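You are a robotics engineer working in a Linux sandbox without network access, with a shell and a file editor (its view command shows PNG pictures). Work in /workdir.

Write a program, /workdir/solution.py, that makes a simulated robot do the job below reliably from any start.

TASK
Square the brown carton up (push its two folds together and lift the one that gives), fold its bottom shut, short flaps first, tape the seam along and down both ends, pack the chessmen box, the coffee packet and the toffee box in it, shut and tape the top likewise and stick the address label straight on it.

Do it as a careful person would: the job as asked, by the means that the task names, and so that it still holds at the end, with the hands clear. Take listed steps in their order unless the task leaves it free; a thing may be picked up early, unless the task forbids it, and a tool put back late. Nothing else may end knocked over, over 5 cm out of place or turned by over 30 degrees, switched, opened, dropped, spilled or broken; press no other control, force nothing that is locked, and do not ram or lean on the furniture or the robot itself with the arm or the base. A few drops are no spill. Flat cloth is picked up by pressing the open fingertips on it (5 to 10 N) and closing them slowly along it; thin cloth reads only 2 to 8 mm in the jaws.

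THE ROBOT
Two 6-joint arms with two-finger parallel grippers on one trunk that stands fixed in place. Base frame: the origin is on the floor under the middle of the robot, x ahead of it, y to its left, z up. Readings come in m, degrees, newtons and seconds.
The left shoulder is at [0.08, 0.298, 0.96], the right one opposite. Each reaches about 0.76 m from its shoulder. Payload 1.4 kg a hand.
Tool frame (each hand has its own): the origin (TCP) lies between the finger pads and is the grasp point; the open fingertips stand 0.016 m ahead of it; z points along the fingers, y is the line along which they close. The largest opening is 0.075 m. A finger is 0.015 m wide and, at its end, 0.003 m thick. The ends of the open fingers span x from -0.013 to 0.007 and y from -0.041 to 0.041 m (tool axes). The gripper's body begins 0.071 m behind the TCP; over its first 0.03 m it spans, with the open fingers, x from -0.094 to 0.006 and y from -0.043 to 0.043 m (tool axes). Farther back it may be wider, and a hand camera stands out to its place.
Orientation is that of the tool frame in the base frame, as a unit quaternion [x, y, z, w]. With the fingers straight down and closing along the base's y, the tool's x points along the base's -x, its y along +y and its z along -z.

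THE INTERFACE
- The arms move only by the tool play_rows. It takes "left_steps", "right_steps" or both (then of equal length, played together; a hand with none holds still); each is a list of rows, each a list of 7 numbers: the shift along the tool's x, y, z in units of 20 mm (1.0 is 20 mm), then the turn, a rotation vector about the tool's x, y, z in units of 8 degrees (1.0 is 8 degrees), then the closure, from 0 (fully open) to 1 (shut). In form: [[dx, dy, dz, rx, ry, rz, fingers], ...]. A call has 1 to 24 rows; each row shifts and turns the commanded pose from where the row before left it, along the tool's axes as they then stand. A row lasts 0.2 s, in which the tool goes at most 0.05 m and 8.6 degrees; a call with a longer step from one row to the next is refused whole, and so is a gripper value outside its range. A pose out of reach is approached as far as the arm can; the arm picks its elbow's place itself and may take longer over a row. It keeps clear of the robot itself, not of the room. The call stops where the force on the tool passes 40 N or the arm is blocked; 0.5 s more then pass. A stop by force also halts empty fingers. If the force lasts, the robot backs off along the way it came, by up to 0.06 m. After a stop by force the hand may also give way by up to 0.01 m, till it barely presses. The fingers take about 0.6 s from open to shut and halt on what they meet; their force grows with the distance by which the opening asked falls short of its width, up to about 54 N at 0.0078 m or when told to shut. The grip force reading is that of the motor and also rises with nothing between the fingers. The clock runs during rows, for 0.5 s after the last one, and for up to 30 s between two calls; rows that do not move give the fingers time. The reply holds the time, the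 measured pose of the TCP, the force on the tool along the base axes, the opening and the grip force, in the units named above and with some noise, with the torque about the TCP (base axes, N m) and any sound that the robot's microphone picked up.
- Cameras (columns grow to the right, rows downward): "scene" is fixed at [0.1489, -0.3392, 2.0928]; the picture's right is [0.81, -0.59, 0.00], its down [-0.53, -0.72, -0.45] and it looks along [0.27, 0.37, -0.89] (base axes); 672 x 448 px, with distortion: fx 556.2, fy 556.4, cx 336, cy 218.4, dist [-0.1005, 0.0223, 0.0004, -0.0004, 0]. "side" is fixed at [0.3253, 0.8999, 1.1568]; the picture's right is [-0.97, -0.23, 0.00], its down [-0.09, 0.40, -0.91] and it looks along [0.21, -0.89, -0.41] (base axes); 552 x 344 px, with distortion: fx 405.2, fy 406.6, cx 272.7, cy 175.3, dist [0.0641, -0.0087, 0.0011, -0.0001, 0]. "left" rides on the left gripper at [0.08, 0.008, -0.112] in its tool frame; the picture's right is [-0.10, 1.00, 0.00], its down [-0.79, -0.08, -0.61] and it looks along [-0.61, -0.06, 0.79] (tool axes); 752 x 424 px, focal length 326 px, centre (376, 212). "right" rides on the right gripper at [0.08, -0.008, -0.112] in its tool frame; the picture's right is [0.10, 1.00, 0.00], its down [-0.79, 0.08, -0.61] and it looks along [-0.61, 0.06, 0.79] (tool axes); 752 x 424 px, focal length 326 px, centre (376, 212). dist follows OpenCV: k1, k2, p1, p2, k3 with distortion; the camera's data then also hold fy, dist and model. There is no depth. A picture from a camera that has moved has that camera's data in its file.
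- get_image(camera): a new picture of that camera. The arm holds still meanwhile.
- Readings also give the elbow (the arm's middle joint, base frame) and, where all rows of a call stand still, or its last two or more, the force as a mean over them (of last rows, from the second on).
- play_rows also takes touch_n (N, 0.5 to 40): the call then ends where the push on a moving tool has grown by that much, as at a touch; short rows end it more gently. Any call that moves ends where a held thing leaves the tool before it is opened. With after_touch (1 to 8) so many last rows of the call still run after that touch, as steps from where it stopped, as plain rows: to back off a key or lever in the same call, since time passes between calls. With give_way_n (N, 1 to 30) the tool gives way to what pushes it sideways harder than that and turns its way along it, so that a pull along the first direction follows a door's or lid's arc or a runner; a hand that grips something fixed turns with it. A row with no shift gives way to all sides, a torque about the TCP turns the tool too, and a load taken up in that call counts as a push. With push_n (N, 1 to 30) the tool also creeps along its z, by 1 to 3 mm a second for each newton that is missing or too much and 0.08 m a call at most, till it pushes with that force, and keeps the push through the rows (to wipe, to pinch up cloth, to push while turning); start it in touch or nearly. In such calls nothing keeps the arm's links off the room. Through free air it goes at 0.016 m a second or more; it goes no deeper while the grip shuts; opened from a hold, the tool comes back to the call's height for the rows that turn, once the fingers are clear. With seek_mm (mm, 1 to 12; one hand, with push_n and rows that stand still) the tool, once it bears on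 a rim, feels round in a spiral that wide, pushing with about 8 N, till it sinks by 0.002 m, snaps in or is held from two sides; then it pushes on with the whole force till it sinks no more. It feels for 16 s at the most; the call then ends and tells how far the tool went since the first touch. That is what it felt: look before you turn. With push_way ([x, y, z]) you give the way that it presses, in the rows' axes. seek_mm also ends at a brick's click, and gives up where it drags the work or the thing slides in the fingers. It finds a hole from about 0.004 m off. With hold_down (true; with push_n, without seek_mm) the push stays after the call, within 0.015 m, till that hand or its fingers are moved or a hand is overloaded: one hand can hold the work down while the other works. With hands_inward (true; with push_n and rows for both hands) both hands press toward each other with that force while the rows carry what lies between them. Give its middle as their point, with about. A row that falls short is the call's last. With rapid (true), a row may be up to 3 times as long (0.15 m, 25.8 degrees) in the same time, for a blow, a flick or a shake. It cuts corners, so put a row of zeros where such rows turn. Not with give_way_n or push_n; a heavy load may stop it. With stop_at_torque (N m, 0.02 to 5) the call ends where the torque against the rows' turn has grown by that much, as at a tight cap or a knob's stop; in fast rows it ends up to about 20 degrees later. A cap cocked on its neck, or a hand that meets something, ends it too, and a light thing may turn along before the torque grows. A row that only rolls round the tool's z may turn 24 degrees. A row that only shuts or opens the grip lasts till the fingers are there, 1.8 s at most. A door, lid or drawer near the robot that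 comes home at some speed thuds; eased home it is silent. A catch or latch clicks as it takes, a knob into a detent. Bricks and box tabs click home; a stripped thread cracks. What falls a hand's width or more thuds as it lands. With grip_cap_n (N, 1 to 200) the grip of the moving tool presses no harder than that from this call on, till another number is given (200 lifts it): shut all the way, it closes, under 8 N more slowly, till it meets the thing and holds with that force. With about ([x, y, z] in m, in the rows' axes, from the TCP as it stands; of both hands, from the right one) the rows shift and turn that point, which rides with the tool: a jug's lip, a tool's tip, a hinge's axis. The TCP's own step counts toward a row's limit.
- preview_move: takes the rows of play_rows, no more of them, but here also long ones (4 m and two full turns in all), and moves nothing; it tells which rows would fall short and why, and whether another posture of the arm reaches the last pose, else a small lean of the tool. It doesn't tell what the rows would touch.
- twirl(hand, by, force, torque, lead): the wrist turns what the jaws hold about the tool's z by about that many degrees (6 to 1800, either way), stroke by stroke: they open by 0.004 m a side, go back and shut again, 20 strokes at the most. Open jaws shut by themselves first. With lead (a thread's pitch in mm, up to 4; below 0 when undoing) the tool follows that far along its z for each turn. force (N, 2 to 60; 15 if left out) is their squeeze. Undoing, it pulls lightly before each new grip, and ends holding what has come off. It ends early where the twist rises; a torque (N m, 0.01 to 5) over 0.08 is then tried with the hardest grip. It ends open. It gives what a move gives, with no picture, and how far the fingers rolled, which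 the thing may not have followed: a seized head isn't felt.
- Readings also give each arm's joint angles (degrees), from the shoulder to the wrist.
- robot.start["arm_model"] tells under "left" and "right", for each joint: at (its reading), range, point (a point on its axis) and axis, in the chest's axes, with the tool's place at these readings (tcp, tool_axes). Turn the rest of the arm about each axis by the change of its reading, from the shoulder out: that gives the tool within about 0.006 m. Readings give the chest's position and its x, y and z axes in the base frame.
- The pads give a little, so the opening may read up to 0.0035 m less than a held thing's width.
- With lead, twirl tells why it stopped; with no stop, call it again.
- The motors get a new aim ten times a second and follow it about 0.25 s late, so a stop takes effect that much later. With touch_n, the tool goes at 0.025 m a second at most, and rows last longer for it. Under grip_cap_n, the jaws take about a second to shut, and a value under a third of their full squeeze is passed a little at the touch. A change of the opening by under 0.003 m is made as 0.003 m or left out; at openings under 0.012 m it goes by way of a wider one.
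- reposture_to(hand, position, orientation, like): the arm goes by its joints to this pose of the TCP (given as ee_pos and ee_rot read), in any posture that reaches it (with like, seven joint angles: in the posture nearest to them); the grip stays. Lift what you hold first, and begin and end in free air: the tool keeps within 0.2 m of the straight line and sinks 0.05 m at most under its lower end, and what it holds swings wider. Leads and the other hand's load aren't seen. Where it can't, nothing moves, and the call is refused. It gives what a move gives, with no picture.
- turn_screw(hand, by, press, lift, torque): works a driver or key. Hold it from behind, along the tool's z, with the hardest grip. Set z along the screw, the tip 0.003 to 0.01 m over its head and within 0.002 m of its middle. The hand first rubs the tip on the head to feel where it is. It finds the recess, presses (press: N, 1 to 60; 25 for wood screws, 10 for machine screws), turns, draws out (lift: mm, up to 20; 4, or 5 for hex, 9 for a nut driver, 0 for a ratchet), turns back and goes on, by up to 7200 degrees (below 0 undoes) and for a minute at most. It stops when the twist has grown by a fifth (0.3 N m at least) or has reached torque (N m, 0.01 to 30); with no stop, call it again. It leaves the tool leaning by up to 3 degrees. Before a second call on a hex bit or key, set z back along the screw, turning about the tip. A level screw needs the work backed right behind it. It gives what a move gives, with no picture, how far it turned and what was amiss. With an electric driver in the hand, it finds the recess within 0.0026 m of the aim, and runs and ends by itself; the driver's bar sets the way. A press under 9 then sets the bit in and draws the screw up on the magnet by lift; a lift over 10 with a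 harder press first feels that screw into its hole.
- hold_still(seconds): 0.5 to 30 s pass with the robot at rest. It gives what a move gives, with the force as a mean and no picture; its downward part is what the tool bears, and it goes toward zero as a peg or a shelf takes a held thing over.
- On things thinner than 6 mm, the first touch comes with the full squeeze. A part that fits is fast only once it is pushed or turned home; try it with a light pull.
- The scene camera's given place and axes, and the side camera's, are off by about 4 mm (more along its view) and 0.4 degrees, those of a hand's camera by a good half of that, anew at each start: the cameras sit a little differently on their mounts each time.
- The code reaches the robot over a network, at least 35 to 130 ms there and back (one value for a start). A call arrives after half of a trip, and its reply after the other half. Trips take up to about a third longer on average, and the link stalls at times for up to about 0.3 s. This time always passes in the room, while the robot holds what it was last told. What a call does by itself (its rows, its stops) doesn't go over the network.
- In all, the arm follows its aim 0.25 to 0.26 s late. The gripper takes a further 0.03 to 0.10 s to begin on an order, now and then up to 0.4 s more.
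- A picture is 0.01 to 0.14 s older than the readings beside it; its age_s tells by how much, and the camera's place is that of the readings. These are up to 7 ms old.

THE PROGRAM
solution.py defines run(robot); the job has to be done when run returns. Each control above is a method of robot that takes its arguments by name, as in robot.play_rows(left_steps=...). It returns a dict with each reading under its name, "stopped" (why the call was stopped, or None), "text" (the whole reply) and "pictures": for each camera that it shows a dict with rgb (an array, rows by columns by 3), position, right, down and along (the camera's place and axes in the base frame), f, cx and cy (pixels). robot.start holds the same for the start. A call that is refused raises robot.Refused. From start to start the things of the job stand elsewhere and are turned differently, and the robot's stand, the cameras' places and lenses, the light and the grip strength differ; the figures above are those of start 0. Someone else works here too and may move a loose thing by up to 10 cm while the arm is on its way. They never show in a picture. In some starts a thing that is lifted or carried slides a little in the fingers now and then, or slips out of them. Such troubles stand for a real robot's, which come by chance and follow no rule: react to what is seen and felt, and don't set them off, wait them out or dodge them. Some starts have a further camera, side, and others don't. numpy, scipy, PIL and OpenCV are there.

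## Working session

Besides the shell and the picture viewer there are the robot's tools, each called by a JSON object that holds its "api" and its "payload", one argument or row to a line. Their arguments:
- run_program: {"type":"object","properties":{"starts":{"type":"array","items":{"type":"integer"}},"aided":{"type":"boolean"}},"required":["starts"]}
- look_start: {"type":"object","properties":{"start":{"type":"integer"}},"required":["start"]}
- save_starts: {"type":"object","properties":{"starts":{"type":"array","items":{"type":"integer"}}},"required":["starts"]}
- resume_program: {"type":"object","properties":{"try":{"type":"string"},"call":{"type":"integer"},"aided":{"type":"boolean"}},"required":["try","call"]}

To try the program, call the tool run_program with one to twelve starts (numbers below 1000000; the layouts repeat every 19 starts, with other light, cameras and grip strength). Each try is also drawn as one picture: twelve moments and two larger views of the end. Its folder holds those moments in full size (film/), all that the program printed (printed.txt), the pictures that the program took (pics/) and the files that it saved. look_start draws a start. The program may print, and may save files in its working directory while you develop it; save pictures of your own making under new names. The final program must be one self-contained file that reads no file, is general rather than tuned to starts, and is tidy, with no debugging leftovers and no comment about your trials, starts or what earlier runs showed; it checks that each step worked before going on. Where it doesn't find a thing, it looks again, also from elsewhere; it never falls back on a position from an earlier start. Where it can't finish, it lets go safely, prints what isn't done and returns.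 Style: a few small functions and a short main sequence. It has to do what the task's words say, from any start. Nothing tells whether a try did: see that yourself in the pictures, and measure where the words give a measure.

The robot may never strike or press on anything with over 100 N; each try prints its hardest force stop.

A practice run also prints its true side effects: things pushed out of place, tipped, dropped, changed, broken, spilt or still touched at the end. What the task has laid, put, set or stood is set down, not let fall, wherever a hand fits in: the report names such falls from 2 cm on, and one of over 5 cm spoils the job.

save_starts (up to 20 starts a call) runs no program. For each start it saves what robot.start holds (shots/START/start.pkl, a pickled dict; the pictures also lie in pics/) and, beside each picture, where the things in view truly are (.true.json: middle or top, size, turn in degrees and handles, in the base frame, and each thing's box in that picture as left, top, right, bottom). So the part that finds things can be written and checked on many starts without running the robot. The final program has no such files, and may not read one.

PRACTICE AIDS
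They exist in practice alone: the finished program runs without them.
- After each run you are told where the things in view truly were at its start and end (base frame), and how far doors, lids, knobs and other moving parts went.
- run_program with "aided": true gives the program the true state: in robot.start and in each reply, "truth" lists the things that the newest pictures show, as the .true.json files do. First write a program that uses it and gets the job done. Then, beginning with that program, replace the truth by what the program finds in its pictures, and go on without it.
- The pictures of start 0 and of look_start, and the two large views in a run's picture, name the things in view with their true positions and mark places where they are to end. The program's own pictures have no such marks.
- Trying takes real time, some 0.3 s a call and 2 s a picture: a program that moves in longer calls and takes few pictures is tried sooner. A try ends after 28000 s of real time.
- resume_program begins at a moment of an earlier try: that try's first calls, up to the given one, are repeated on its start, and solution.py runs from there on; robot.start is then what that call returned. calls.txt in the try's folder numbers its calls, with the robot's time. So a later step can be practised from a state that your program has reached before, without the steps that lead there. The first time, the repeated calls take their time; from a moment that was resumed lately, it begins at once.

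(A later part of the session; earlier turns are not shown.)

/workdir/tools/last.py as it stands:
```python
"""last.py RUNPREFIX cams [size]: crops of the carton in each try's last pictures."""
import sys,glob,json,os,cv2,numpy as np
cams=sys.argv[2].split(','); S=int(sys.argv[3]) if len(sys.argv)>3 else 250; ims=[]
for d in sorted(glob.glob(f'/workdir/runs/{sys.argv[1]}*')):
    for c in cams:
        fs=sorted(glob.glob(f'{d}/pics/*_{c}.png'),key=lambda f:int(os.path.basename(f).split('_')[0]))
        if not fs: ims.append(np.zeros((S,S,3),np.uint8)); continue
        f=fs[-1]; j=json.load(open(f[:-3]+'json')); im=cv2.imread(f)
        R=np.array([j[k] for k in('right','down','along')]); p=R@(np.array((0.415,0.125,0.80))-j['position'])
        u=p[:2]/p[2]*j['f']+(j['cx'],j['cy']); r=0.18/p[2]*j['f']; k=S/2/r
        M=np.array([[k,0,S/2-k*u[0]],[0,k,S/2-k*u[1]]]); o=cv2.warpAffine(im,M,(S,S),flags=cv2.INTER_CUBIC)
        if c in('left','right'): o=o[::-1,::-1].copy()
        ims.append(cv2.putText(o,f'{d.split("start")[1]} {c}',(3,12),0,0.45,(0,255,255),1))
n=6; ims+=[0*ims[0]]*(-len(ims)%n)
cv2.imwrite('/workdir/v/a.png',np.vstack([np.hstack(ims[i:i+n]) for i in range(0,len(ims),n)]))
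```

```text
truly, parts that move: brown carton left wall turns from 90 (shut) to 0 (open) degrees: 2 at the start, 2 to 135 on the way, 87.6 at the end; brown carton left bottom flap turns from 90 (shut) to 0 (open) degrees: 0 at the start, 0 to 151 on the way, 89.7 at the end; brown carton front bottom flap turns from 90 (shut) to 0 (open) degrees: 0 at the start, -1.2 to 90.4 on the way, 90.2 at the end; brown carton back wall turns from 90 (shut) to 0 (open) degrees: 178 at the start, 45 to 178 on the way, 92.4 at the end; brown carton back bottom flap turns from 90 (shut) to 0 (open) degrees: 0 at the start, -12.3 to 90.3 on the way, 90 at the end; brown carton left top flap turns from 90 (shut) to 0 (open) degrees: 0 at the start, 0 to 154.6 on the way, 93.5 at the end; brown carton front top flap turns from 90 (shut) to 0 (open) degrees: 0 at the start, -11.6 to 90.3 on the way, 90.3 at the end; brown carton back top flap turns from 90 (shut) to 0 (open) degrees: 0 at the start, -4.5 to 90.4 on the way, 90.3 at the end
Trouble: the long flap catches on a short one

start 179: the program ran to its end; ended at 1127 s after 666 calls; force stops 0; side effects: none; picture: runs/115_start179/film.png
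truly, at the start (base frame, m): brown carton middle [0.545, 0.235, 0.742], turned -107.0 degrees; chessmen box middle [0.688, -0.228, 0.761], turned 63.0 degrees; brown carton inside top [0.502, 0.248, 0.818], turned -107.0 degrees; coffee packet middle [0.535, -0.287, 0.76], turned -176.0 degrees; toffee box middle [0.671, 0.063, 0.757], turned 94.0 degrees; address label middle [0.444, -0.13, 0.815], turned -82.0 degrees; brown carton back bottom flap middle [0.415, 0.118, 0.751], turned to 0.0 degrees (shut 90.0, open 0.0); brown carton front bottom flap middle [0.46, 0.261, 0.742], turned to 0.0 degrees (shut 90.0, open 0.0); brown carton left bottom flap middle [0.474, 0.293, 0.748], turned to 0.0 degrees (shut 90.0, open 0.0); brown carton right bottom flap middle [0.408, 0.083, 0.744], turned to -0.0 degrees (shut 90.0, open 0.0); brown carton back wall middle [0.5, 0.091, 0.751], turned to 178.0 degrees (shut 90.0, open 0.0); brown carton left wall middle [0.555, 0.268, 0.748], turned to 2.0 degrees (shut 90.0, open 0.0); brown carton right wall middle [0.489, 0.058, 0.744], turned to 2.0 degrees (shut 90.0, open 0.0); red tape gun middle [0.483, 0.481, 0.769], turned 8.0 degrees; brown carton back top flap middle [0.585, 0.065, 0.751], turned to 0.0 degrees (shut 90.0, open 0.0); brown carton front top flap middle [0.629, 0.208, 0.742], turned to 0.0 degrees (shut 90.0, open 0.0)
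truly, at the end (base frame, m): brown carton middle [0.471, 0.064, 0.792], turned -133.0 degrees; address label middle [0.43, 0.094, 0.845], turned -43.0 degrees; brown carton back top flap middle [0.383, 0.138, 0.843], turned to 90.3 degrees (shut 90.0, open 0.0); brown carton left top flap middle [0.465, 0.167, 0.839], turned to 90.7 degrees (shut 90.0, open 0.0); brown carton back wall middle [0.355, 0.164, 0.792], turned to 92.6 degrees (shut 90.0, open 0.0); brown carton left wall middle [0.489, 0.196, 0.792], turned to 87.4 degrees (shut 90.0, open 0.0); brown carton front top flap middle [0.443, 0.09, 0.843], turned to 90.3 degrees (shut 90.0, open 0.0); red tape gun middle [0.481, 0.48, 0.769], turned 8.0 degrees; label feeder middle [0.47, -0.126, 0.777], turned -82.0 degrees; brown carton right top flap middle [0.361, 0.062, 0.839], turned to 90.0 degrees (shut 90.0, open 0.0); brown carton right wall middle [0.336, 0.033, 0.792], turned to 87.4 degrees (shut 90.0, open 0.0)
truly, parts that move: brown carton back bottom flap turns from 90 (shut) to 0 (open) degrees: 0 at the start, -11.2 to 90.3 on the way, 90 at the end; brown carton front bottom flap turns from 90 (shut) to 0 (open) degrees: 0 at the start, -0.1 to 90.4 on the way, 90.2 at the end; brown carton left bottom flap turns from 90 (shut) to 0 (open) degrees: 0 at the start, 0 to 153.7 on the way, 89.7 at the end; brown carton right bottom flap turns from 90 (shut) to 0 (open) degrees: -0 at the start, -0 to 98.4 on the way, 89.7 at the end; brown carton back wall turns from 90 (shut) to 0 (open) degrees: 178 at the start, 45 to 178 on the way, 92.6 at the end; brown carton left wall turns from 90 (shut) to 0 (open) degrees: 2 at the start, 2 to 135 on the way, 87.4 at the end; brown carton right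 wall turns from 90 (shut) to 0 (open) degrees: 2 at the start, 2 to 135 on the way, 87.4 at the end; brown carton back top flap turns from 90 (shut) to 0 (open) degrees: 0 at the start, -5 to 90.5 on the way, 90.3 at the end
Trouble: the chessmen box has moved

start 180: the program ran to its end; ended at 1087 s after 666 calls; force stops 0; side effects: none; picture: runs/115_start180/film.png
truly, at the start (base frame, m): brown carton middle [0.375, 0.19, 0.742], turned -90.0 degrees; chessmen box middle [0.55, -0.141, 0.761], turned 102.0 degrees; brown carton inside top [0.33, 0.19, 0.818], turned -90.0 degrees; coffee packet middle [0.464, -0.29, 0.76], turned -82.0 degrees; toffee box middle [0.575, 0.021, 0.757], turned -106.0 degrees; address label middle [0.305, -0.255, 0.815], turned -90.0 degrees; brown carton left wall middle [0.375, 0.225, 0.748], turned to 2.0 degrees (shut 90.0, open 0.0); brown carton left bottom flap middle [0.29, 0.225, 0.748], turned to 0.0 degrees (shut 90.0, open 0.0); brown carton front bottom flap middle [0.286, 0.19, 0.742], turned to 0.0 degrees (shut 90.0, open 0.0); label feeder middle [0.331, -0.255, 0.777], turned -90.0 degrees; brown carton left top flap middle [0.46, 0.225, 0.748], turned to 0.0 degrees (shut 90.0, open 0.0); brown carton front top flap middle [0.464, 0.19, 0.742], turned to 0.0 degrees (shut 90.0, open 0.0); brown carton back wall middle [0.375, 0.04, 0.751], turned to 178.0 degrees (shut 90.0, open 0.0); brown carton back bottom flap middle [0.286, 0.04, 0.751], turned to 0.0 degrees (shut 90.0, open 0.0); brown carton back top flap middle [0.464, 0.04, 0.751], turned to 0.0 degrees (shut 90.0, open 0.0); brown carton right wall middle [0.375, 0.005, 0.744], turned to 2.0 degrees (shut 90.0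, open 0.0)
truly, at the end (base frame, m): brown carton middle [0.467, 0.067, 0.792], turned -134.0 degrees; address label middle [0.425, 0.099, 0.845], turned -43.0 degrees; brown carton back top flap middle [0.38, 0.143, 0.843], turned to 90.3 degrees (shut 90.0, open 0.0); brown carton back wall middle [0.352, 0.17, 0.792], turned to 92.4 degrees (shut 90.0, open 0.0); label feeder middle [0.331, -0.255, 0.777], turned -90.0 degrees; brown carton left top flap middle [0.462, 0.17, 0.839], turned to 90.0 degrees (shut 90.0, open 0.0); red tape gun middle [0.452, 0.439, 0.769], turned 10.0 degrees; brown carton left wall middle [0.488, 0.199, 0.792], turned to 87.6 degrees (shut 90.0, open 0.0); brown carton front top flap middle [0.439, 0.094, 0.843], turned to 90.3 degrees (shut 90.0, open 0.0); brown carton right top flap middle [0.357, 0.067, 0.839], turned to 90.0 degrees (shut 90.0, open 0.0); brown carton back bottom flap middle [0.38, 0.143, 0.742], turned to 90.0 degrees (shut 90.0, open 0.0); brown carton right wall middle [0.331, 0.038, 0.792], turned to 87.6 degrees (shut 90.0, open 0.0)
truly, parts that move: brown carton left wall turns from 90 (shut) to 0 (open) degrees: 2 at the start, 2 to 135 on the way, 87.6 at the end; brown carton left bottom flap turns from 90 (shut) to 0 (open) degrees: 0 at the start, 0 to 147.5 on the way, 89.7 at the end; brown carton front bottom flap turns from 90 (shut) to 0 (open) degrees: 0 at the start, 0 to 90.3 on the way, 90 at the end; brown carton left top flap turns from 90 (shut) to 0 (open) degrees: 0 at the start, 0 to 144.5 on the way, 90 at the end; brown carton front top flap turns from 90 (shut) to 0 (open) degrees: 0 at the start, -10.4 to 90.3 on the way, 90.3 at the end; brown carton back wall turns from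 90 (shut) to 0 (open) degrees: 178 at the start, 45 to 178 on the way, 92.4 at the end; brown carton back bottom flap turns from 90 (shut) to 0 (open) degrees: 0 at the start, -10.9 to 90.3 on the way, 90 at the end; brown carton back top flap turns from 90 (shut) to 0 (open) degrees: 0 at the start, -0.8 to 90.5 on the way, 90.3 at the end

start 181: the program ran to its end; ended at 1142 s after 666 calls; force stops 0; side effects: none; picture: runs/115_start181/film.png
truly, at the start (base frame, m): brown carton middle [0.387, 0.3, 0.742], turned -86.0 degrees; chessmen box middle [0.609, 0.174, 0.761], turned -97.0 degrees; brown carton inside top [0.343, 0.297, 0.818], turned -86.0 degrees; coffee packet middle [0.342, -0.224, 0.76], turned 165.0 degrees; toffee box middle [0.606, -0.026, 0.757], turned -44.0 degrees; address label middle [0.446, -0.039, 0.815], turned -87.0 degrees; brown carton left wall middle [0.384, 0.335, 0.748], turned to 2.0 degrees (shut 90.0, open 0.0); brown carton left bottom flap middle [0.3, 0.329, 0.748], turned to 0.0 degrees (shut 90.0, open 0.0); brown carton front bottom flap middle [0.298, 0.294, 0.742], turned to 0.0 degrees (shut 90.0, open 0.0); brown carton left top flap middle [0.469, 0.342, 0.748], turned to 0.0 degrees (shut 90.0, open 0.0); brown carton front top flap middle [0.476, 0.307, 0.742], turned to 0.0 degrees (shut 90.0, open 0.0); brown carton back wall middle [0.398, 0.151, 0.751], turned to 178.0 degrees (shut 90.0, open 0.0); brown carton back bottom flap middle [0.31, 0.144, 0.751], turned to 0.0 degrees (shut 90.0, open 0.0); brown carton back top flap middle [0.487, 0.157, 0.751], turned to 0.0 degrees (shut 90.0, open 0.0); red tape gun middle [0.544, 0.538, 0.769], turned -5.0 degrees;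 label feeder middle [0.471, -0.037, 0.777], turned -87.0 degrees
truly, at the end (base frame, m): brown carton middle [0.452, 0.104, 0.792], turned -137.0 degrees; address label middle [0.409, 0.138, 0.845], turned -48.0 degrees; brown carton back top flap middle [0.369, 0.184, 0.843], turned to 90.3 degrees (shut 90.0, open 0.0); brown carton left top flap middle [0.453, 0.207, 0.839], turned to 90.2 degrees (shut 90.0, open 0.0); brown carton back wall middle [0.343, 0.212, 0.792], turned to 92.5 degrees (shut 90.0, open 0.0); brown carton front top flap middle [0.426, 0.132, 0.843], turned to 90.3 degrees (shut 90.0, open 0.0); brown carton left wall middle [0.479, 0.234, 0.792], turned to 87.5 degrees (shut 90.0, open 0.0); brown carton right top flap middle [0.342, 0.109, 0.839], turned to 90.0 degrees (shut 90.0, open 0.0); brown carton right wall middle [0.315, 0.082, 0.792], turned to 87.5 degrees (shut 90.0, open 0.0); label feeder middle [0.472, -0.037, 0.777], turned -87.0 degrees; red tape gun middle [0.542, 0.54, 0.769], turned -6.0 degrees
truly, parts that move: brown carton left wall turns from 90 (shut) to 0 (open) degrees: 2 at the start, 2 to 135 on the way, 87.5 at the end; brown carton left bottom flap turns from 90 (shut) to 0 (open) degrees: 0 at the start, 0 to 147.6 on the way, 89.7 at the end; brown carton front bottom flap turns from 90 (shut) to 0 (open) degrees: 0 at the start, -0.6 to 90.3 on the way, 90.2 at the end; brown carton left top flap turns from 90 (shut) to 0 (open) degrees: 0 at the start, 0 to 149.3 on the way, 90.2 at the end; brown carton front top flap turns from 90 (shut) to 0 (open) degrees: 0 at the start, -10.2 to 90.3 on the way, 90.3 at the end; brown carton back wall turns from 90 (shut) to 0 (open) degrees: 178 at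 the start, 45 to 178 on the way, 92.5 at the end; brown carton back bottom flap turns from 90 (shut) to 0 (open) degrees: 0 at the start, -11.4 to 90.3 on the way, 90 at the end; brown carton back top flap turns from 90 (shut) to 0 (open) degrees: 0 at the start, -0.9 to 90.4 on the way, 90.3 at the end
Trouble: the toffee box has moved

start 182: the program ran to its end; ended at 1563 s after 1006 calls; force stops 1, the hardest at 53 N; side effects: none; picture: runs/115_start182/film.png
truly, at the start (base frame, m): brown carton middle [0.525, 0.29, 0.742], turned -90.0 degrees; chessmen box middle [0.776, -0.11, 0.761], turned -76.0 degrees; brown carton inside top [0.48, 0.29, 0.818], turned -90.0 degrees; coffee packet middle [0.633, -0.195, 0.76], turned -89.0 degrees; toffee box middle [0.748, 0.07, 0.757], turned -9.0 degrees; address label middle [0.455, -0.155, 0.815], turned -90.0 degrees; brown carton front bottom flap middle [0.436, 0.29, 0.742], turned to 0.0 degrees (shut 90.0, open 0.0); brown carton left bottom flap middle [0.44, 0.325, 0.748], turned to 0.0 degrees (shut 90.0, open 0.0); brown carton back bottom flap middle [0.436, 0.14, 0.751], turned to 0.0 degrees (shut 90.0, open 0.0); brown carton right bottom flap middle [0.44, 0.105, 0.744], turned to -0.0 degrees (shut 90.0, open 0.0); brown carton left wall middle [0.525, 0.325, 0.748], turned to 2.0 degrees (shut 90.0, open 0.0); brown carton back wall middle [0.525, 0.14, 0.751], turned to 178.0 degrees (shut 90.0, open 0.0); brown carton right wall middle [0.525, 0.105, 0.744], turned to 2.0 degrees (shut 90.0, open 0.0); brown carton left top flap middle [0.61, 0.325, 0.748], turned to 0.0 degrees (shut 90.0, open 0.0); brown carton front top flap middle [0.614, 0.29, 0.742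], turned to 0.0 degrees (shut 90.0, open 0.0); brown carton back top flap middle [0.614, 0.14, 0.751], turned to 0.0 degrees (shut 90.0, open 0.0)
truly, at the end (base frame, m): brown carton middle [0.497, 0.04, 0.792], turned -133.0 degrees; address label middle [0.456, 0.071, 0.845], turned -43.0 degrees; brown carton back top flap middle [0.408, 0.114, 0.843], turned to 90.3 degrees (shut 90.0, open 0.0); brown carton back wall middle [0.38, 0.14, 0.792], turned to 92.1 degrees (shut 90.0, open 0.0); brown carton left top flap middle [0.489, 0.143, 0.838], turned to 91.1 degrees (shut 90.0, open 0.0); brown carton right top flap middle [0.387, 0.036, 0.839], turned to 90.0 degrees (shut 90.0, open 0.0); label feeder middle [0.481, -0.155, 0.777], turned -90.0 degrees; brown carton left wall middle [0.514, 0.172, 0.792], turned to 87.9 degrees (shut 90.0, open 0.0); brown carton right wall middle [0.362, 0.007, 0.792], turned to 87.9 degrees (shut 90.0, open 0.0); brown carton front top flap middle [0.468, 0.065, 0.843], turned to 90.3 degrees (shut 90.0, open 0.0); brown carton back bottom flap middle [0.408, 0.114, 0.742], turned to 90.0 degrees (shut 90.0, open 0.0); red tape gun middle [0.6, 0.537, 0.769], turned 11.0 degrees
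truly, parts that move: brown carton front bottom flap turns from 90 (shut) to 0 (open) degrees: 0 at the start, -0.9 to 90.4 on the way, 90.2 at the end; brown carton left bottom flap turns from 90 (shut) to 0 (open) degrees: 0 at the start, 0 to 149.3 on the way, 89.7 at the end; brown carton back bottom flap turns from 90 (shut) to 0 (open) degrees: 0 at the start, -11.5 to 90.3 on the way, 90 at the end; brown carton right bottom flap turns from 90 (shut) to 0 (open) degrees: -0 at the start, -0 to 101 on the way, 89.7 at the end; brown carton left wall turns from 90 (shut) to 0 (open) degrees: 2 at the start, 2 to 135 on the way, 87.9 at the end; brown carton back wall turns from 90 (shut) to 0 (open) degrees: 178 at the start, 45 to 178 on the way, 92.1 at the end; brown carton right wall turns from 90 (shut) to 0 (open) degrees: 2 at the start, 2 to 135 on the way, 87.9 at the end; brown carton left top flap turns from 90 (shut) to 0 (open) degrees: 0 at the start, 0 to 150.7 on the way, 91.1 at the end
Trouble: the long flap catches on a short one
Trouble: the chessmen box is harder to reach than it seemed
Trouble: the left hand has no proper grip
Trouble: stopped in row 7 (left hand): the force on the tool passed its limit at 53 N (the readings are from after the stop); the commanded pose is now the measured one

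start 202: the program ran to its end; ended at 1090 s after 673 calls; force stops 0; side effects: none; picture: runs/115_start202/film.png
truly, at the start (base frame, m): brown carton middle [0.475, 0.29, 0.742], turned -90.0 degrees; chessmen box middle [0.583, -0.146, 0.761], turned -99.0 degrees; brown carton inside top [0.43, 0.29, 0.818], turned -90.0 degrees; coffee packet middle [0.706, -0.194, 0.76], turned 79.0 degrees; toffee box middle [0.708, -0.083, 0.757], turned -9.0 degrees; address label middle [0.405, -0.155, 0.815], turned -90.0 degrees; brown carton front bottom flap middle [0.386, 0.29, 0.742], turned to 0.0 degrees (shut 90.0, open 0.0); brown carton back bottom flap middle [0.386, 0.14, 0.751], turned to 0.0 degrees (shut 90.0, open 0.0); brown carton left bottom flap middle [0.39, 0.325, 0.748], turned to 0.0 degrees (shut 90.0, open 0.0); brown carton right bottom flap middle [0.39, 0.105, 0.744], turned to -0.0 degrees (shut 90.0, open 0.0); brown carton back wall middle [0.475, 0.14, 0.751], turned to 178.0 degrees (shut 90.0, open 0.0); brown carton left wall middle [0.475, 0.325, 0.748], turned to 2.0 degrees (shut 90.0, open 0.0); brown carton right wall middle [0.475, 0.105, 0.744], turned to 2.0 degrees (shut 90.0, open 0.0); brown carton front top flap middle [0.564, 0.29, 0.742], turned to 0.0 degrees (shut 90.0, open 0.0); brown carton back top flap middle [0.564, 0.14, 0.751], turned to 0.0 degrees (shut 90.0, open 0.0); brown carton left top flap middle [0.56, 0.325, 0.748], turned to 0.0 degrees (shut 90.0, open 0.0)
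truly, at the end (base frame, m): brown carton middle [0.467, 0.063, 0.792], turned -132.0 degrees; address label middle [0.423, 0.093, 0.845], turned -42.0 degrees; brown carton back top flap middle [0.377, 0.137, 0.843], turned to 90.3 degrees (shut 90.0, open 0.0); brown carton left top flap middle [0.459, 0.166, 0.839], turned to 90.8 degrees (shut 90.0, open 0.0); brown carton back wall middle [0.349, 0.162, 0.792], turned to 92.4 degrees (shut 90.0, open 0.0); label feeder middle [0.431, -0.155, 0.777], turned -90.0 degrees; brown carton left wall middle [0.483, 0.196, 0.792], turned to 87.6 degrees (shut 90.0, open 0.0); brown carton front top flap middle [0.438, 0.089, 0.843], turned to 90.3 degrees (shut 90.0, open 0.0); brown carton right top flap middle [0.357, 0.059, 0.839], turned to 90.0 degrees (shut 90.0, open 0.0); brown carton right wall middle [0.333, 0.03, 0.792], turned to 87.6 degrees (shut 90.0, open 0.0); red tape gun middle [0.556, 0.54, 0.769], turned 10.0 degrees
truly, parts that move: brown carton front bottom flap turns from 90 (shut) to 0 (open) degrees: 0 at the start, -1.7 to 90.3 on the way, 90.2 at the end; brown carton back bottom flap turns from 90 (shut) to 0 (open) degrees: 0 at the start, -11.9 to 90.3 on the way, 90 at the end; brown carton left bottom flap turns from 90 (shut) to 0 (open) degrees: 0 at the start, 0 to 147.6 on the way, 89.7 at the end; brown carton right bottom flap turns from 90 (shut) to 0 (open) degrees: -0 at the start, -0 to 97.9 on the way, 89.7 at the end; brown carton back wall turns from 90 (shut) to 0 (open) degrees: 178 at the start, 45 to 178 on the way, 92.4 at the end; brown carton left wall turns from 90 (shut) to 0 (open) degrees: 2 at the start, 2 to 135 on the way, 87.6 at the end; brown carton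 right wall turns from 90 (shut) to 0 (open) degrees: 2 at the start, 2 to 135 on the way, 87.6 at the end; brown carton front top flap turns from 90 (shut) to 0 (open) degrees: 0 at the start, -10.9 to 90.3 on the way, 90.3 at the end

start 203: the program ran to its end; ended at 1169 s after 693 calls; force stops 0; side effects: none; picture: runs/115_start203/film.png
truly, at the start (base frame, m): brown carton middle [0.458, 0.289, 0.742], turned -99.0 degrees; chessmen box middle [0.437, -0.001, 0.761], turned 173.0 degrees; brown carton inside top [0.414, 0.297, 0.818], turned -99.0 degrees; coffee packet middle [0.569, -0.126, 0.76], turned 24.0 degrees; toffee box middle [0.449, -0.171, 0.757], turned 67.0 degrees; address label middle [0.256, -0.09, 0.815], turned -79.0 degrees; brown carton front bottom flap middle [0.37, 0.304, 0.742], turned to 0.0 degrees (shut 90.0, open 0.0); brown carton back bottom flap middle [0.346, 0.156, 0.751], turned to 0.0 degrees (shut 90.0, open 0.0); brown carton left bottom flap middle [0.38, 0.338, 0.748], turned to 0.0 degrees (shut 90.0, open 0.0); brown carton back wall middle [0.434, 0.141, 0.751], turned to 178.0 degrees (shut 90.0, open 0.0); brown carton left wall middle [0.464, 0.324, 0.748], turned to 2.0 degrees (shut 90.0, open 0.0); brown carton right wall middle [0.428, 0.107, 0.744], turned to 2.0 degrees (shut 90.0, open 0.0); brown carton front top flap middle [0.546, 0.275, 0.742], turned to 0.0 degrees (shut 90.0, open 0.0); brown carton left top flap middle [0.548, 0.31, 0.748], turned to 0.0 degrees (shut 90.0, open 0.0); brown carton back top flap middle [0.522, 0.127, 0.751], turned to 0.0 degrees (shut 90.0, open 0.0); label feeder middle [0.281, -0.085, 0.777], turned -79.0 degrees
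truly, at the end (base frame, m): brown carton middle [0.479, 0.103, 0.792], turned -133.0 degrees; address label middle [0.437, 0.136, 0.845], turned -43.0 degrees; brown carton back top flap middle [0.39, 0.176, 0.843], turned to 90.3 degrees (shut 90.0, open 0.0); brown carton back wall middle [0.362, 0.202, 0.792], turned to 92.6 degrees (shut 90.0, open 0.0); brown carton left top flap middle [0.471, 0.206, 0.837], turned to 92.9 degrees (shut 90.0, open 0.0); brown carton right top flap middle [0.369, 0.099, 0.839], turned to 90.0 degrees (shut 90.0, open 0.0); brown carton left wall middle [0.496, 0.235, 0.792], turned to 87.4 degrees (shut 90.0, open 0.0); brown carton front top flap middle [0.451, 0.129, 0.843], turned to 90.3 degrees (shut 90.0, open 0.0); label feeder middle [0.297, -0.078, 0.777], turned -71.0 degrees; brown carton right wall middle [0.344, 0.07, 0.792], turned to 87.4 degrees (shut 90.0, open 0.0); red tape gun middle [0.455, 0.583, 0.769], turned 3.0 degrees
truly, parts that move: brown carton front bottom flap turns from 90 (shut) to 0 (open) degrees: 0 at the start, -1.5 to 90.3 on the way, 90.2 at the end; brown carton back bottom flap turns from 90 (shut) to 0 (open) degrees: 0 at the start, -11.3 to 90.3 on the way, 90 at the end; brown carton left bottom flap turns from 90 (shut) to 0 (open) degrees: 0 at the start, 0 to 145.3 on the way, 89.7 at the end; brown carton back wall turns from 90 (shut) to 0 (open) degrees: 178 at the start, 45 to 178 on the way, 92.6 at the end; brown carton left wall turns from 90 (shut) to 0 (open) degrees: 2 at the start, 2 to 135 on the way, 87.4 at the end; brown carton right wall turns from 90 (shut) to 0 (open) degrees: 2 at the start, 2 to 135 on the way, 87.4 at the end; brown carton front top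 flap turns from 90 (shut) to 0 (open) degrees: 0 at the start, -10.8 to 90.3 on the way, 90.3 at the end; brown carton left top flap turns from 90 (shut) to 0 (open) degrees: 0 at the start, 0 to 153.7 on the way, 92.9 at the end

start 204: the program ran to its end; ended at 1318 s after 787 calls; force stops 0; side effects: none; picture: runs/115_start204/film.png
truly, at the start (base frame, m): chessmen box middle [0.47, -0.153, 0.761], turned 91.0 degrees; brown carton inside top [0.313, 0.205, 0.818], turned -103.0 degrees; coffee packet middle [0.48, -0.323, 0.76], turned 38.0 degrees; toffee box middle [0.509, 0.022, 0.757], turned -3.0 degrees; address label middle [0.23, -0.177, 0.815], turned -94.0 degrees; brown carton left wall middle [0.364, 0.229, 0.748], turned to 2.0 degrees (shut 90.0, open 0.0); brown carton left bottom flap middle [0.282, 0.249, 0.748], turned to 0.0 degrees (shut 90.0, open 0.0); brown carton front bottom flap middle [0.27, 0.216, 0.742], turned to 0.0 degrees (shut 90.0, open 0.0); brown carton left top flap middle [0.447, 0.21, 0.748], turned to 0.0 degrees (shut 90.0, open 0.0); brown carton front top flap middle [0.443, 0.175, 0.742], turned to 0.0 degrees (shut 90.0, open 0.0); brown carton back wall middle [0.322, 0.049, 0.751], turned to 178.0 degrees (shut 90.0, open 0.0); brown carton back bottom flap middle [0.235, 0.07, 0.751], turned to 0.0 degrees (shut 90.0, open 0.0); brown carton back top flap middle [0.408, 0.029, 0.751], turned to 0.0 degrees (shut 90.0, open 0.0); brown carton right wall middle [0.314, 0.015, 0.744], turned to 2.0 degrees (shut 90.0, open 0.0); brown carton right top flap middle [0.397, -0.004, 0.744], turned to -0.0 degrees (shut 90.0, open 0.0); red tape gun middle [0.357, 0.451, 0.769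], turned 10.0 degrees
truly, at the end (base frame, m): brown carton middle [0.452, 0.066, 0.792], turned -133.0 degrees; address label middle [0.411, 0.099, 0.845], turned -43.0 degrees; brown carton back top flap middle [0.363, 0.14, 0.843], turned to 90.3 degrees (shut 90.0, open 0.0); red tape gun middle [0.358, 0.452, 0.769], turned 10.0 degrees; label feeder middle [0.293, -0.174, 0.777], turned -72.0 degrees; brown carton left top flap middle [0.445, 0.169, 0.837], turned to 92.8 degrees (shut 90.0, open 0.0); brown carton back wall middle [0.335, 0.166, 0.792], turned to 92.5 degrees (shut 90.0, open 0.0); brown carton left wall middle [0.47, 0.198, 0.792], turned to 87.5 degrees (shut 90.0, open 0.0); brown carton front top flap middle [0.424, 0.092, 0.843], turned to 90.3 degrees (shut 90.0, open 0.0); brown carton right top flap middle [0.343, 0.063, 0.839], turned to 90.0 degrees (shut 90.0, open 0.0); brown carton back bottom flap middle [0.363, 0.14, 0.742], turned to 90.0 degrees (shut 90.0, open 0.0); brown carton right wall middle [0.318, 0.034, 0.792], turned to 87.5 degrees (shut 90.0, open 0.0)
truly, parts that move: brown carton left wall turns from 90 (shut) to 0 (open) degrees: 2 at the start, 2 to 135 on the way, 87.5 at the end; brown carton left bottom flap turns from 90 (shut) to 0 (open) degrees: 0 at the start, 0 to 149.8 on the way, 89.7 at the end; brown carton front bottom flap turns from 90 (shut) to 0 (open) degrees: 0 at the start, -0.8 to 90.4 on the way, 90.2 at the end; brown carton left top flap turns from 90 (shut) to 0 (open) degrees: 0 at the start, 0 to 153.5 on the way, 92.8 at the end; brown carton front top flap turns from 90 (shut) to 0 (open) degrees: 0 at the start, -10.8 to 90.4 on the way, 90.3 at the end; brown carton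 back wall turns from 90 (shut) to 0 (open) degrees: 178 at the start, 45 to 178 on the way, 92.5 at the end; brown carton back bottom flap turns from 90 (shut) to 0 (open) degrees: 0 at the start, -11.7 to 90.3 on the way, 90 at the end; brown carton back top flap turns from 90 (shut) to 0 (open) degrees: 0 at the start, -4 to 90.4 on the way, 90.3 at the end
Trouble: stopped in row 2 (right hand): the held thing left the tool; the commanded pose is now the measured one

start 207: the program ran to its end; ended at 1231 s after 750 calls; force stops 0; side effects: none; picture: runs/115_start207/film.png
truly, at the start (base frame, m): brown carton middle [0.382, 0.293, 0.742], turned -80.0 degrees; chessmen box middle [0.572, -0.091, 0.761], turned 110.0 degrees; brown carton inside top [0.338, 0.285, 0.818], turned -80.0 degrees; coffee packet middle [0.538, -0.286, 0.76], turned -136.0 degrees; toffee box middle [0.618, 0.232, 0.757], turned 152.0 degrees; address label middle [0.374, -0.084, 0.815], turned -121.0 degrees; brown carton front bottom flap middle [0.295, 0.277, 0.742], turned to 0.0 degrees (shut 90.0, open 0.0); brown carton left bottom flap middle [0.292, 0.312, 0.748], turned to 0.0 degrees (shut 90.0, open 0.0); brown carton back bottom flap middle [0.321, 0.13, 0.751], turned to 0.0 degrees (shut 90.0, open 0.0); brown carton left wall middle [0.376, 0.328, 0.748], turned to 2.0 degrees (shut 90.0, open 0.0); brown carton back wall middle [0.409, 0.145, 0.751], turned to 178.0 degrees (shut 90.0, open 0.0); brown carton front top flap middle [0.469, 0.309, 0.742], turned to 0.0 degrees (shut 90.0, open 0.0); brown carton left top flap middle [0.459, 0.343, 0.748], turned to 0.0 degrees (shut 90.0, open 0.0); brown carton back top flap middle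 [0.496, 0.161, 0.751], turned to 0.0 degrees (shut 90.0, open 0.0); brown carton right top flap middle [0.498, 0.126, 0.744], turned to -0.0 degrees (shut 90.0, open 0.0); label feeder middle [0.396, -0.097, 0.777], turned -121.0 degrees
truly, at the end (base frame, m): brown carton middle [0.472, 0.095, 0.792], turned -133.0 degrees; address label middle [0.429, 0.127, 0.845], turned -43.0 degrees; brown carton back top flap middle [0.383, 0.169, 0.843], turned to 90.3 degrees (shut 90.0, open 0.0); brown carton left top flap middle [0.465, 0.198, 0.839], turned to 90.0 degrees (shut 90.0, open 0.0); brown carton back wall middle [0.355, 0.195, 0.792], turned to 92.5 degrees (shut 90.0, open 0.0); brown carton left wall middle [0.49, 0.227, 0.792], turned to 87.5 degrees (shut 90.0, open 0.0); brown carton front top flap middle [0.444, 0.121, 0.843], turned to 90.3 degrees (shut 90.0, open 0.0); brown carton right top flap middle [0.362, 0.092, 0.839], turned to 90.0 degrees (shut 90.0, open 0.0); label feeder middle [0.43, -0.109, 0.777], turned -101.0 degrees; brown carton right wall middle [0.338, 0.063, 0.792], turned to 87.5 degrees (shut 90.0, open 0.0); red tape gun middle [0.479, 0.545, 0.769], turned 12.0 degrees
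truly, parts that move: brown carton front bottom flap turns from 90 (shut) to 0 (open) degrees: 0 at the start, 0 to 90.3 on the way, 90.2 at the end; brown carton left bottom flap turns from 90 (shut) to 0 (open) degrees: 0 at the start, 0 to 143.6 on the way, 89.7 at the end; brown carton back bottom flap turns from 90 (shut) to 0 (open) degrees: 0 at the start, -11.3 to 90.3 on the way, 90 at the end; brown carton left wall turns from 90 (shut) to 0 (open) degrees: 2 at the start, 2 to 135 on the way, 87.5 at the end; brown carton back wall turns from 90 (shut) to 0 (open) degrees: 178 at the start, 45 to 178 on the way, 92.5 at the end; brown carton front top flap turns from 90 (shut) to 0 (open) degrees: 0 at the start, -9.8 to 90.3 on the way, 90.3 at the end; brown carton left top flap turns from 90 (shut) to 0 (open) degrees: 0 at the start, 0 to 146.1 on the way, 90 at the end; brown carton back top flap turns from 90 (shut) to 0 (open) degrees: 0 at the start, -4.2 to 90.3 on the way, 90.3 at the end

start 208: the program ran to its end; ended at 1152 s after 694 calls; force stops 0; side effects: none; picture: runs/115_start208/film.png
truly, at the start (base frame, m): brown carton middle [0.437, 0.249, 0.742], turned -103.0 degrees; chessmen box middle [0.671, 0.142, 0.761], turned 169.0 degrees; brown carton inside top [0.393, 0.259, 0.818], turned -103.0 degrees; coffee packet middle [0.688, -0.078, 0.76], turned 83.0 degrees; toffee box middle [0.59, -0.15, 0.757], turned -128.0 degrees; address label middle [0.387, -0.135, 0.815], turned -58.0 degrees; brown carton front bottom flap middle [0.35, 0.269, 0.742], turned to 0.0 degrees (shut 90.0, open 0.0); brown carton left bottom flap middle [0.362, 0.302, 0.748], turned to 0.0 degrees (shut 90.0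, open 0.0); brown carton back bottom flap middle [0.316, 0.123, 0.751], turned to 0.0 degrees (shut 90.0, open 0.0); brown carton left wall middle [0.445, 0.283, 0.748], turned to 2.0 degrees (shut 90.0, open 0.0); brown carton right bottom flap middle [0.312, 0.087, 0.744], turned to -0.0 degrees (shut 90.0, open 0.0); brown carton back wall middle [0.403, 0.103, 0.751], turned to 178.0 degrees (shut 90.0, open 0.0); brown carton right wall middle [0.395, 0.068, 0.744], turned to 2.0 degrees (shut 90.0, open 0.0); brown carton left top flap middle [0.527, 0.264, 0.748], turned to 0.0 degrees (shut 90.0, open 0.0); brown carton front top flap middle [0.523, 0.229, 0.742], turned to 0.0 degrees (shut 90.0, open 0.0); brown carton back top flap middle [0.489, 0.083, 0.751], turned to 0.0 degrees (shut 90.0, open 0.0)
truly, at the end (base frame, m): brown carton middle [0.462, 0.062, 0.792], turned -132.0 degrees; address label middle [0.42, 0.09, 0.845], turned -42.0 degrees; brown carton back top flap middle [0.372, 0.134, 0.843], turned to 90.3 degrees (shut 90.0, open 0.0); brown carton left top flap middle [0.453, 0.164, 0.839], turned to 90.0 degrees (shut 90.0, open 0.0); brown carton back wall middle [0.344, 0.16, 0.792], turned to 92.6 degrees (shut 90.0, open 0.0); brown carton left wall middle [0.478, 0.194, 0.792], turned to 87.4 degrees (shut 90.0, open 0.0); label feeder middle [0.409, -0.121, 0.777], turned -58.0 degrees; brown carton front top flap middle [0.434, 0.087, 0.843], turned to 90.3 degrees (shut 90.0, open 0.0); brown carton right top flap middle [0.353, 0.057, 0.839], turned to 90.0 degrees (shut 90.0, open 0.0); brown carton right wall middle [0.328, 0.028, 0.792], turned to 87.4 degrees (shut 90.0, open 0.0); red tape gun middle [0.59, 0.508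, 0.769], turned 15.0 degrees
truly, parts that move: brown carton front bottom flap turns from 90 (shut) to 0 (open) degrees: 0 at the start, -1 to 90.4 on the way, 90.2 at the end; brown carton left bottom flap turns from 90 (shut) to 0 (open) degrees: 0 at the start, 0 to 153.9 on the way, 89.8 at the end; brown carton back bottom flap turns from 90 (shut) to 0 (open) degrees: 0 at the start, -10.9 to 90.3 on the way, 90 at the end; brown carton left wall turns from 90 (shut) to 0 (open) degrees: 2 at the start, 2 to 135 on the way, 87.4 at the end; brown carton right bottom flap turns from 90 (shut) to 0 (open) degrees: -0 at the start, -0 to 99.7 on the way, 89.7 at the end; brown carton back wall turns from 90 (shut) to 0 (open) degrees: 178 at the start, 45 to 178 on the way, 92.6 at the end; brown carton right wall turns from 90 (shut) to 0 (open) degrees: 2 at the start, 2 to 135 on the way, 87.4 at the end; brown carton left top flap turns from 90 (shut) to 0 (open) degrees: 0 at the start, 0 to 147.7 on the way, 90 at the end
Trouble: a fingertip slips off its fold
```

```bash
cd /workdir; ls runs/115_start175 runs/115_start175/film; grep -n -i "left the\|stop" runs/115_start175/calls.txt | head; head -3 runs/115_start175/calls.txt; python3 tools/last.py 115 scene,side 230
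```

```text
runs/115_start175:
calls.txt
film
film.png
pics
printed.txt
solution.py

runs/115_start175/film:
00_0s.png
01_223s.png
02_450s.png
03_655s.png
04_754s.png
05_861s.png
06_937s.png
07_1014s.png
08_1053s.png
09_1126s.png
10_1164s.png
11_1203s.png
1 3.4 s play_rows
2 6.6 s play_rows
3 6.7 s get_image
```

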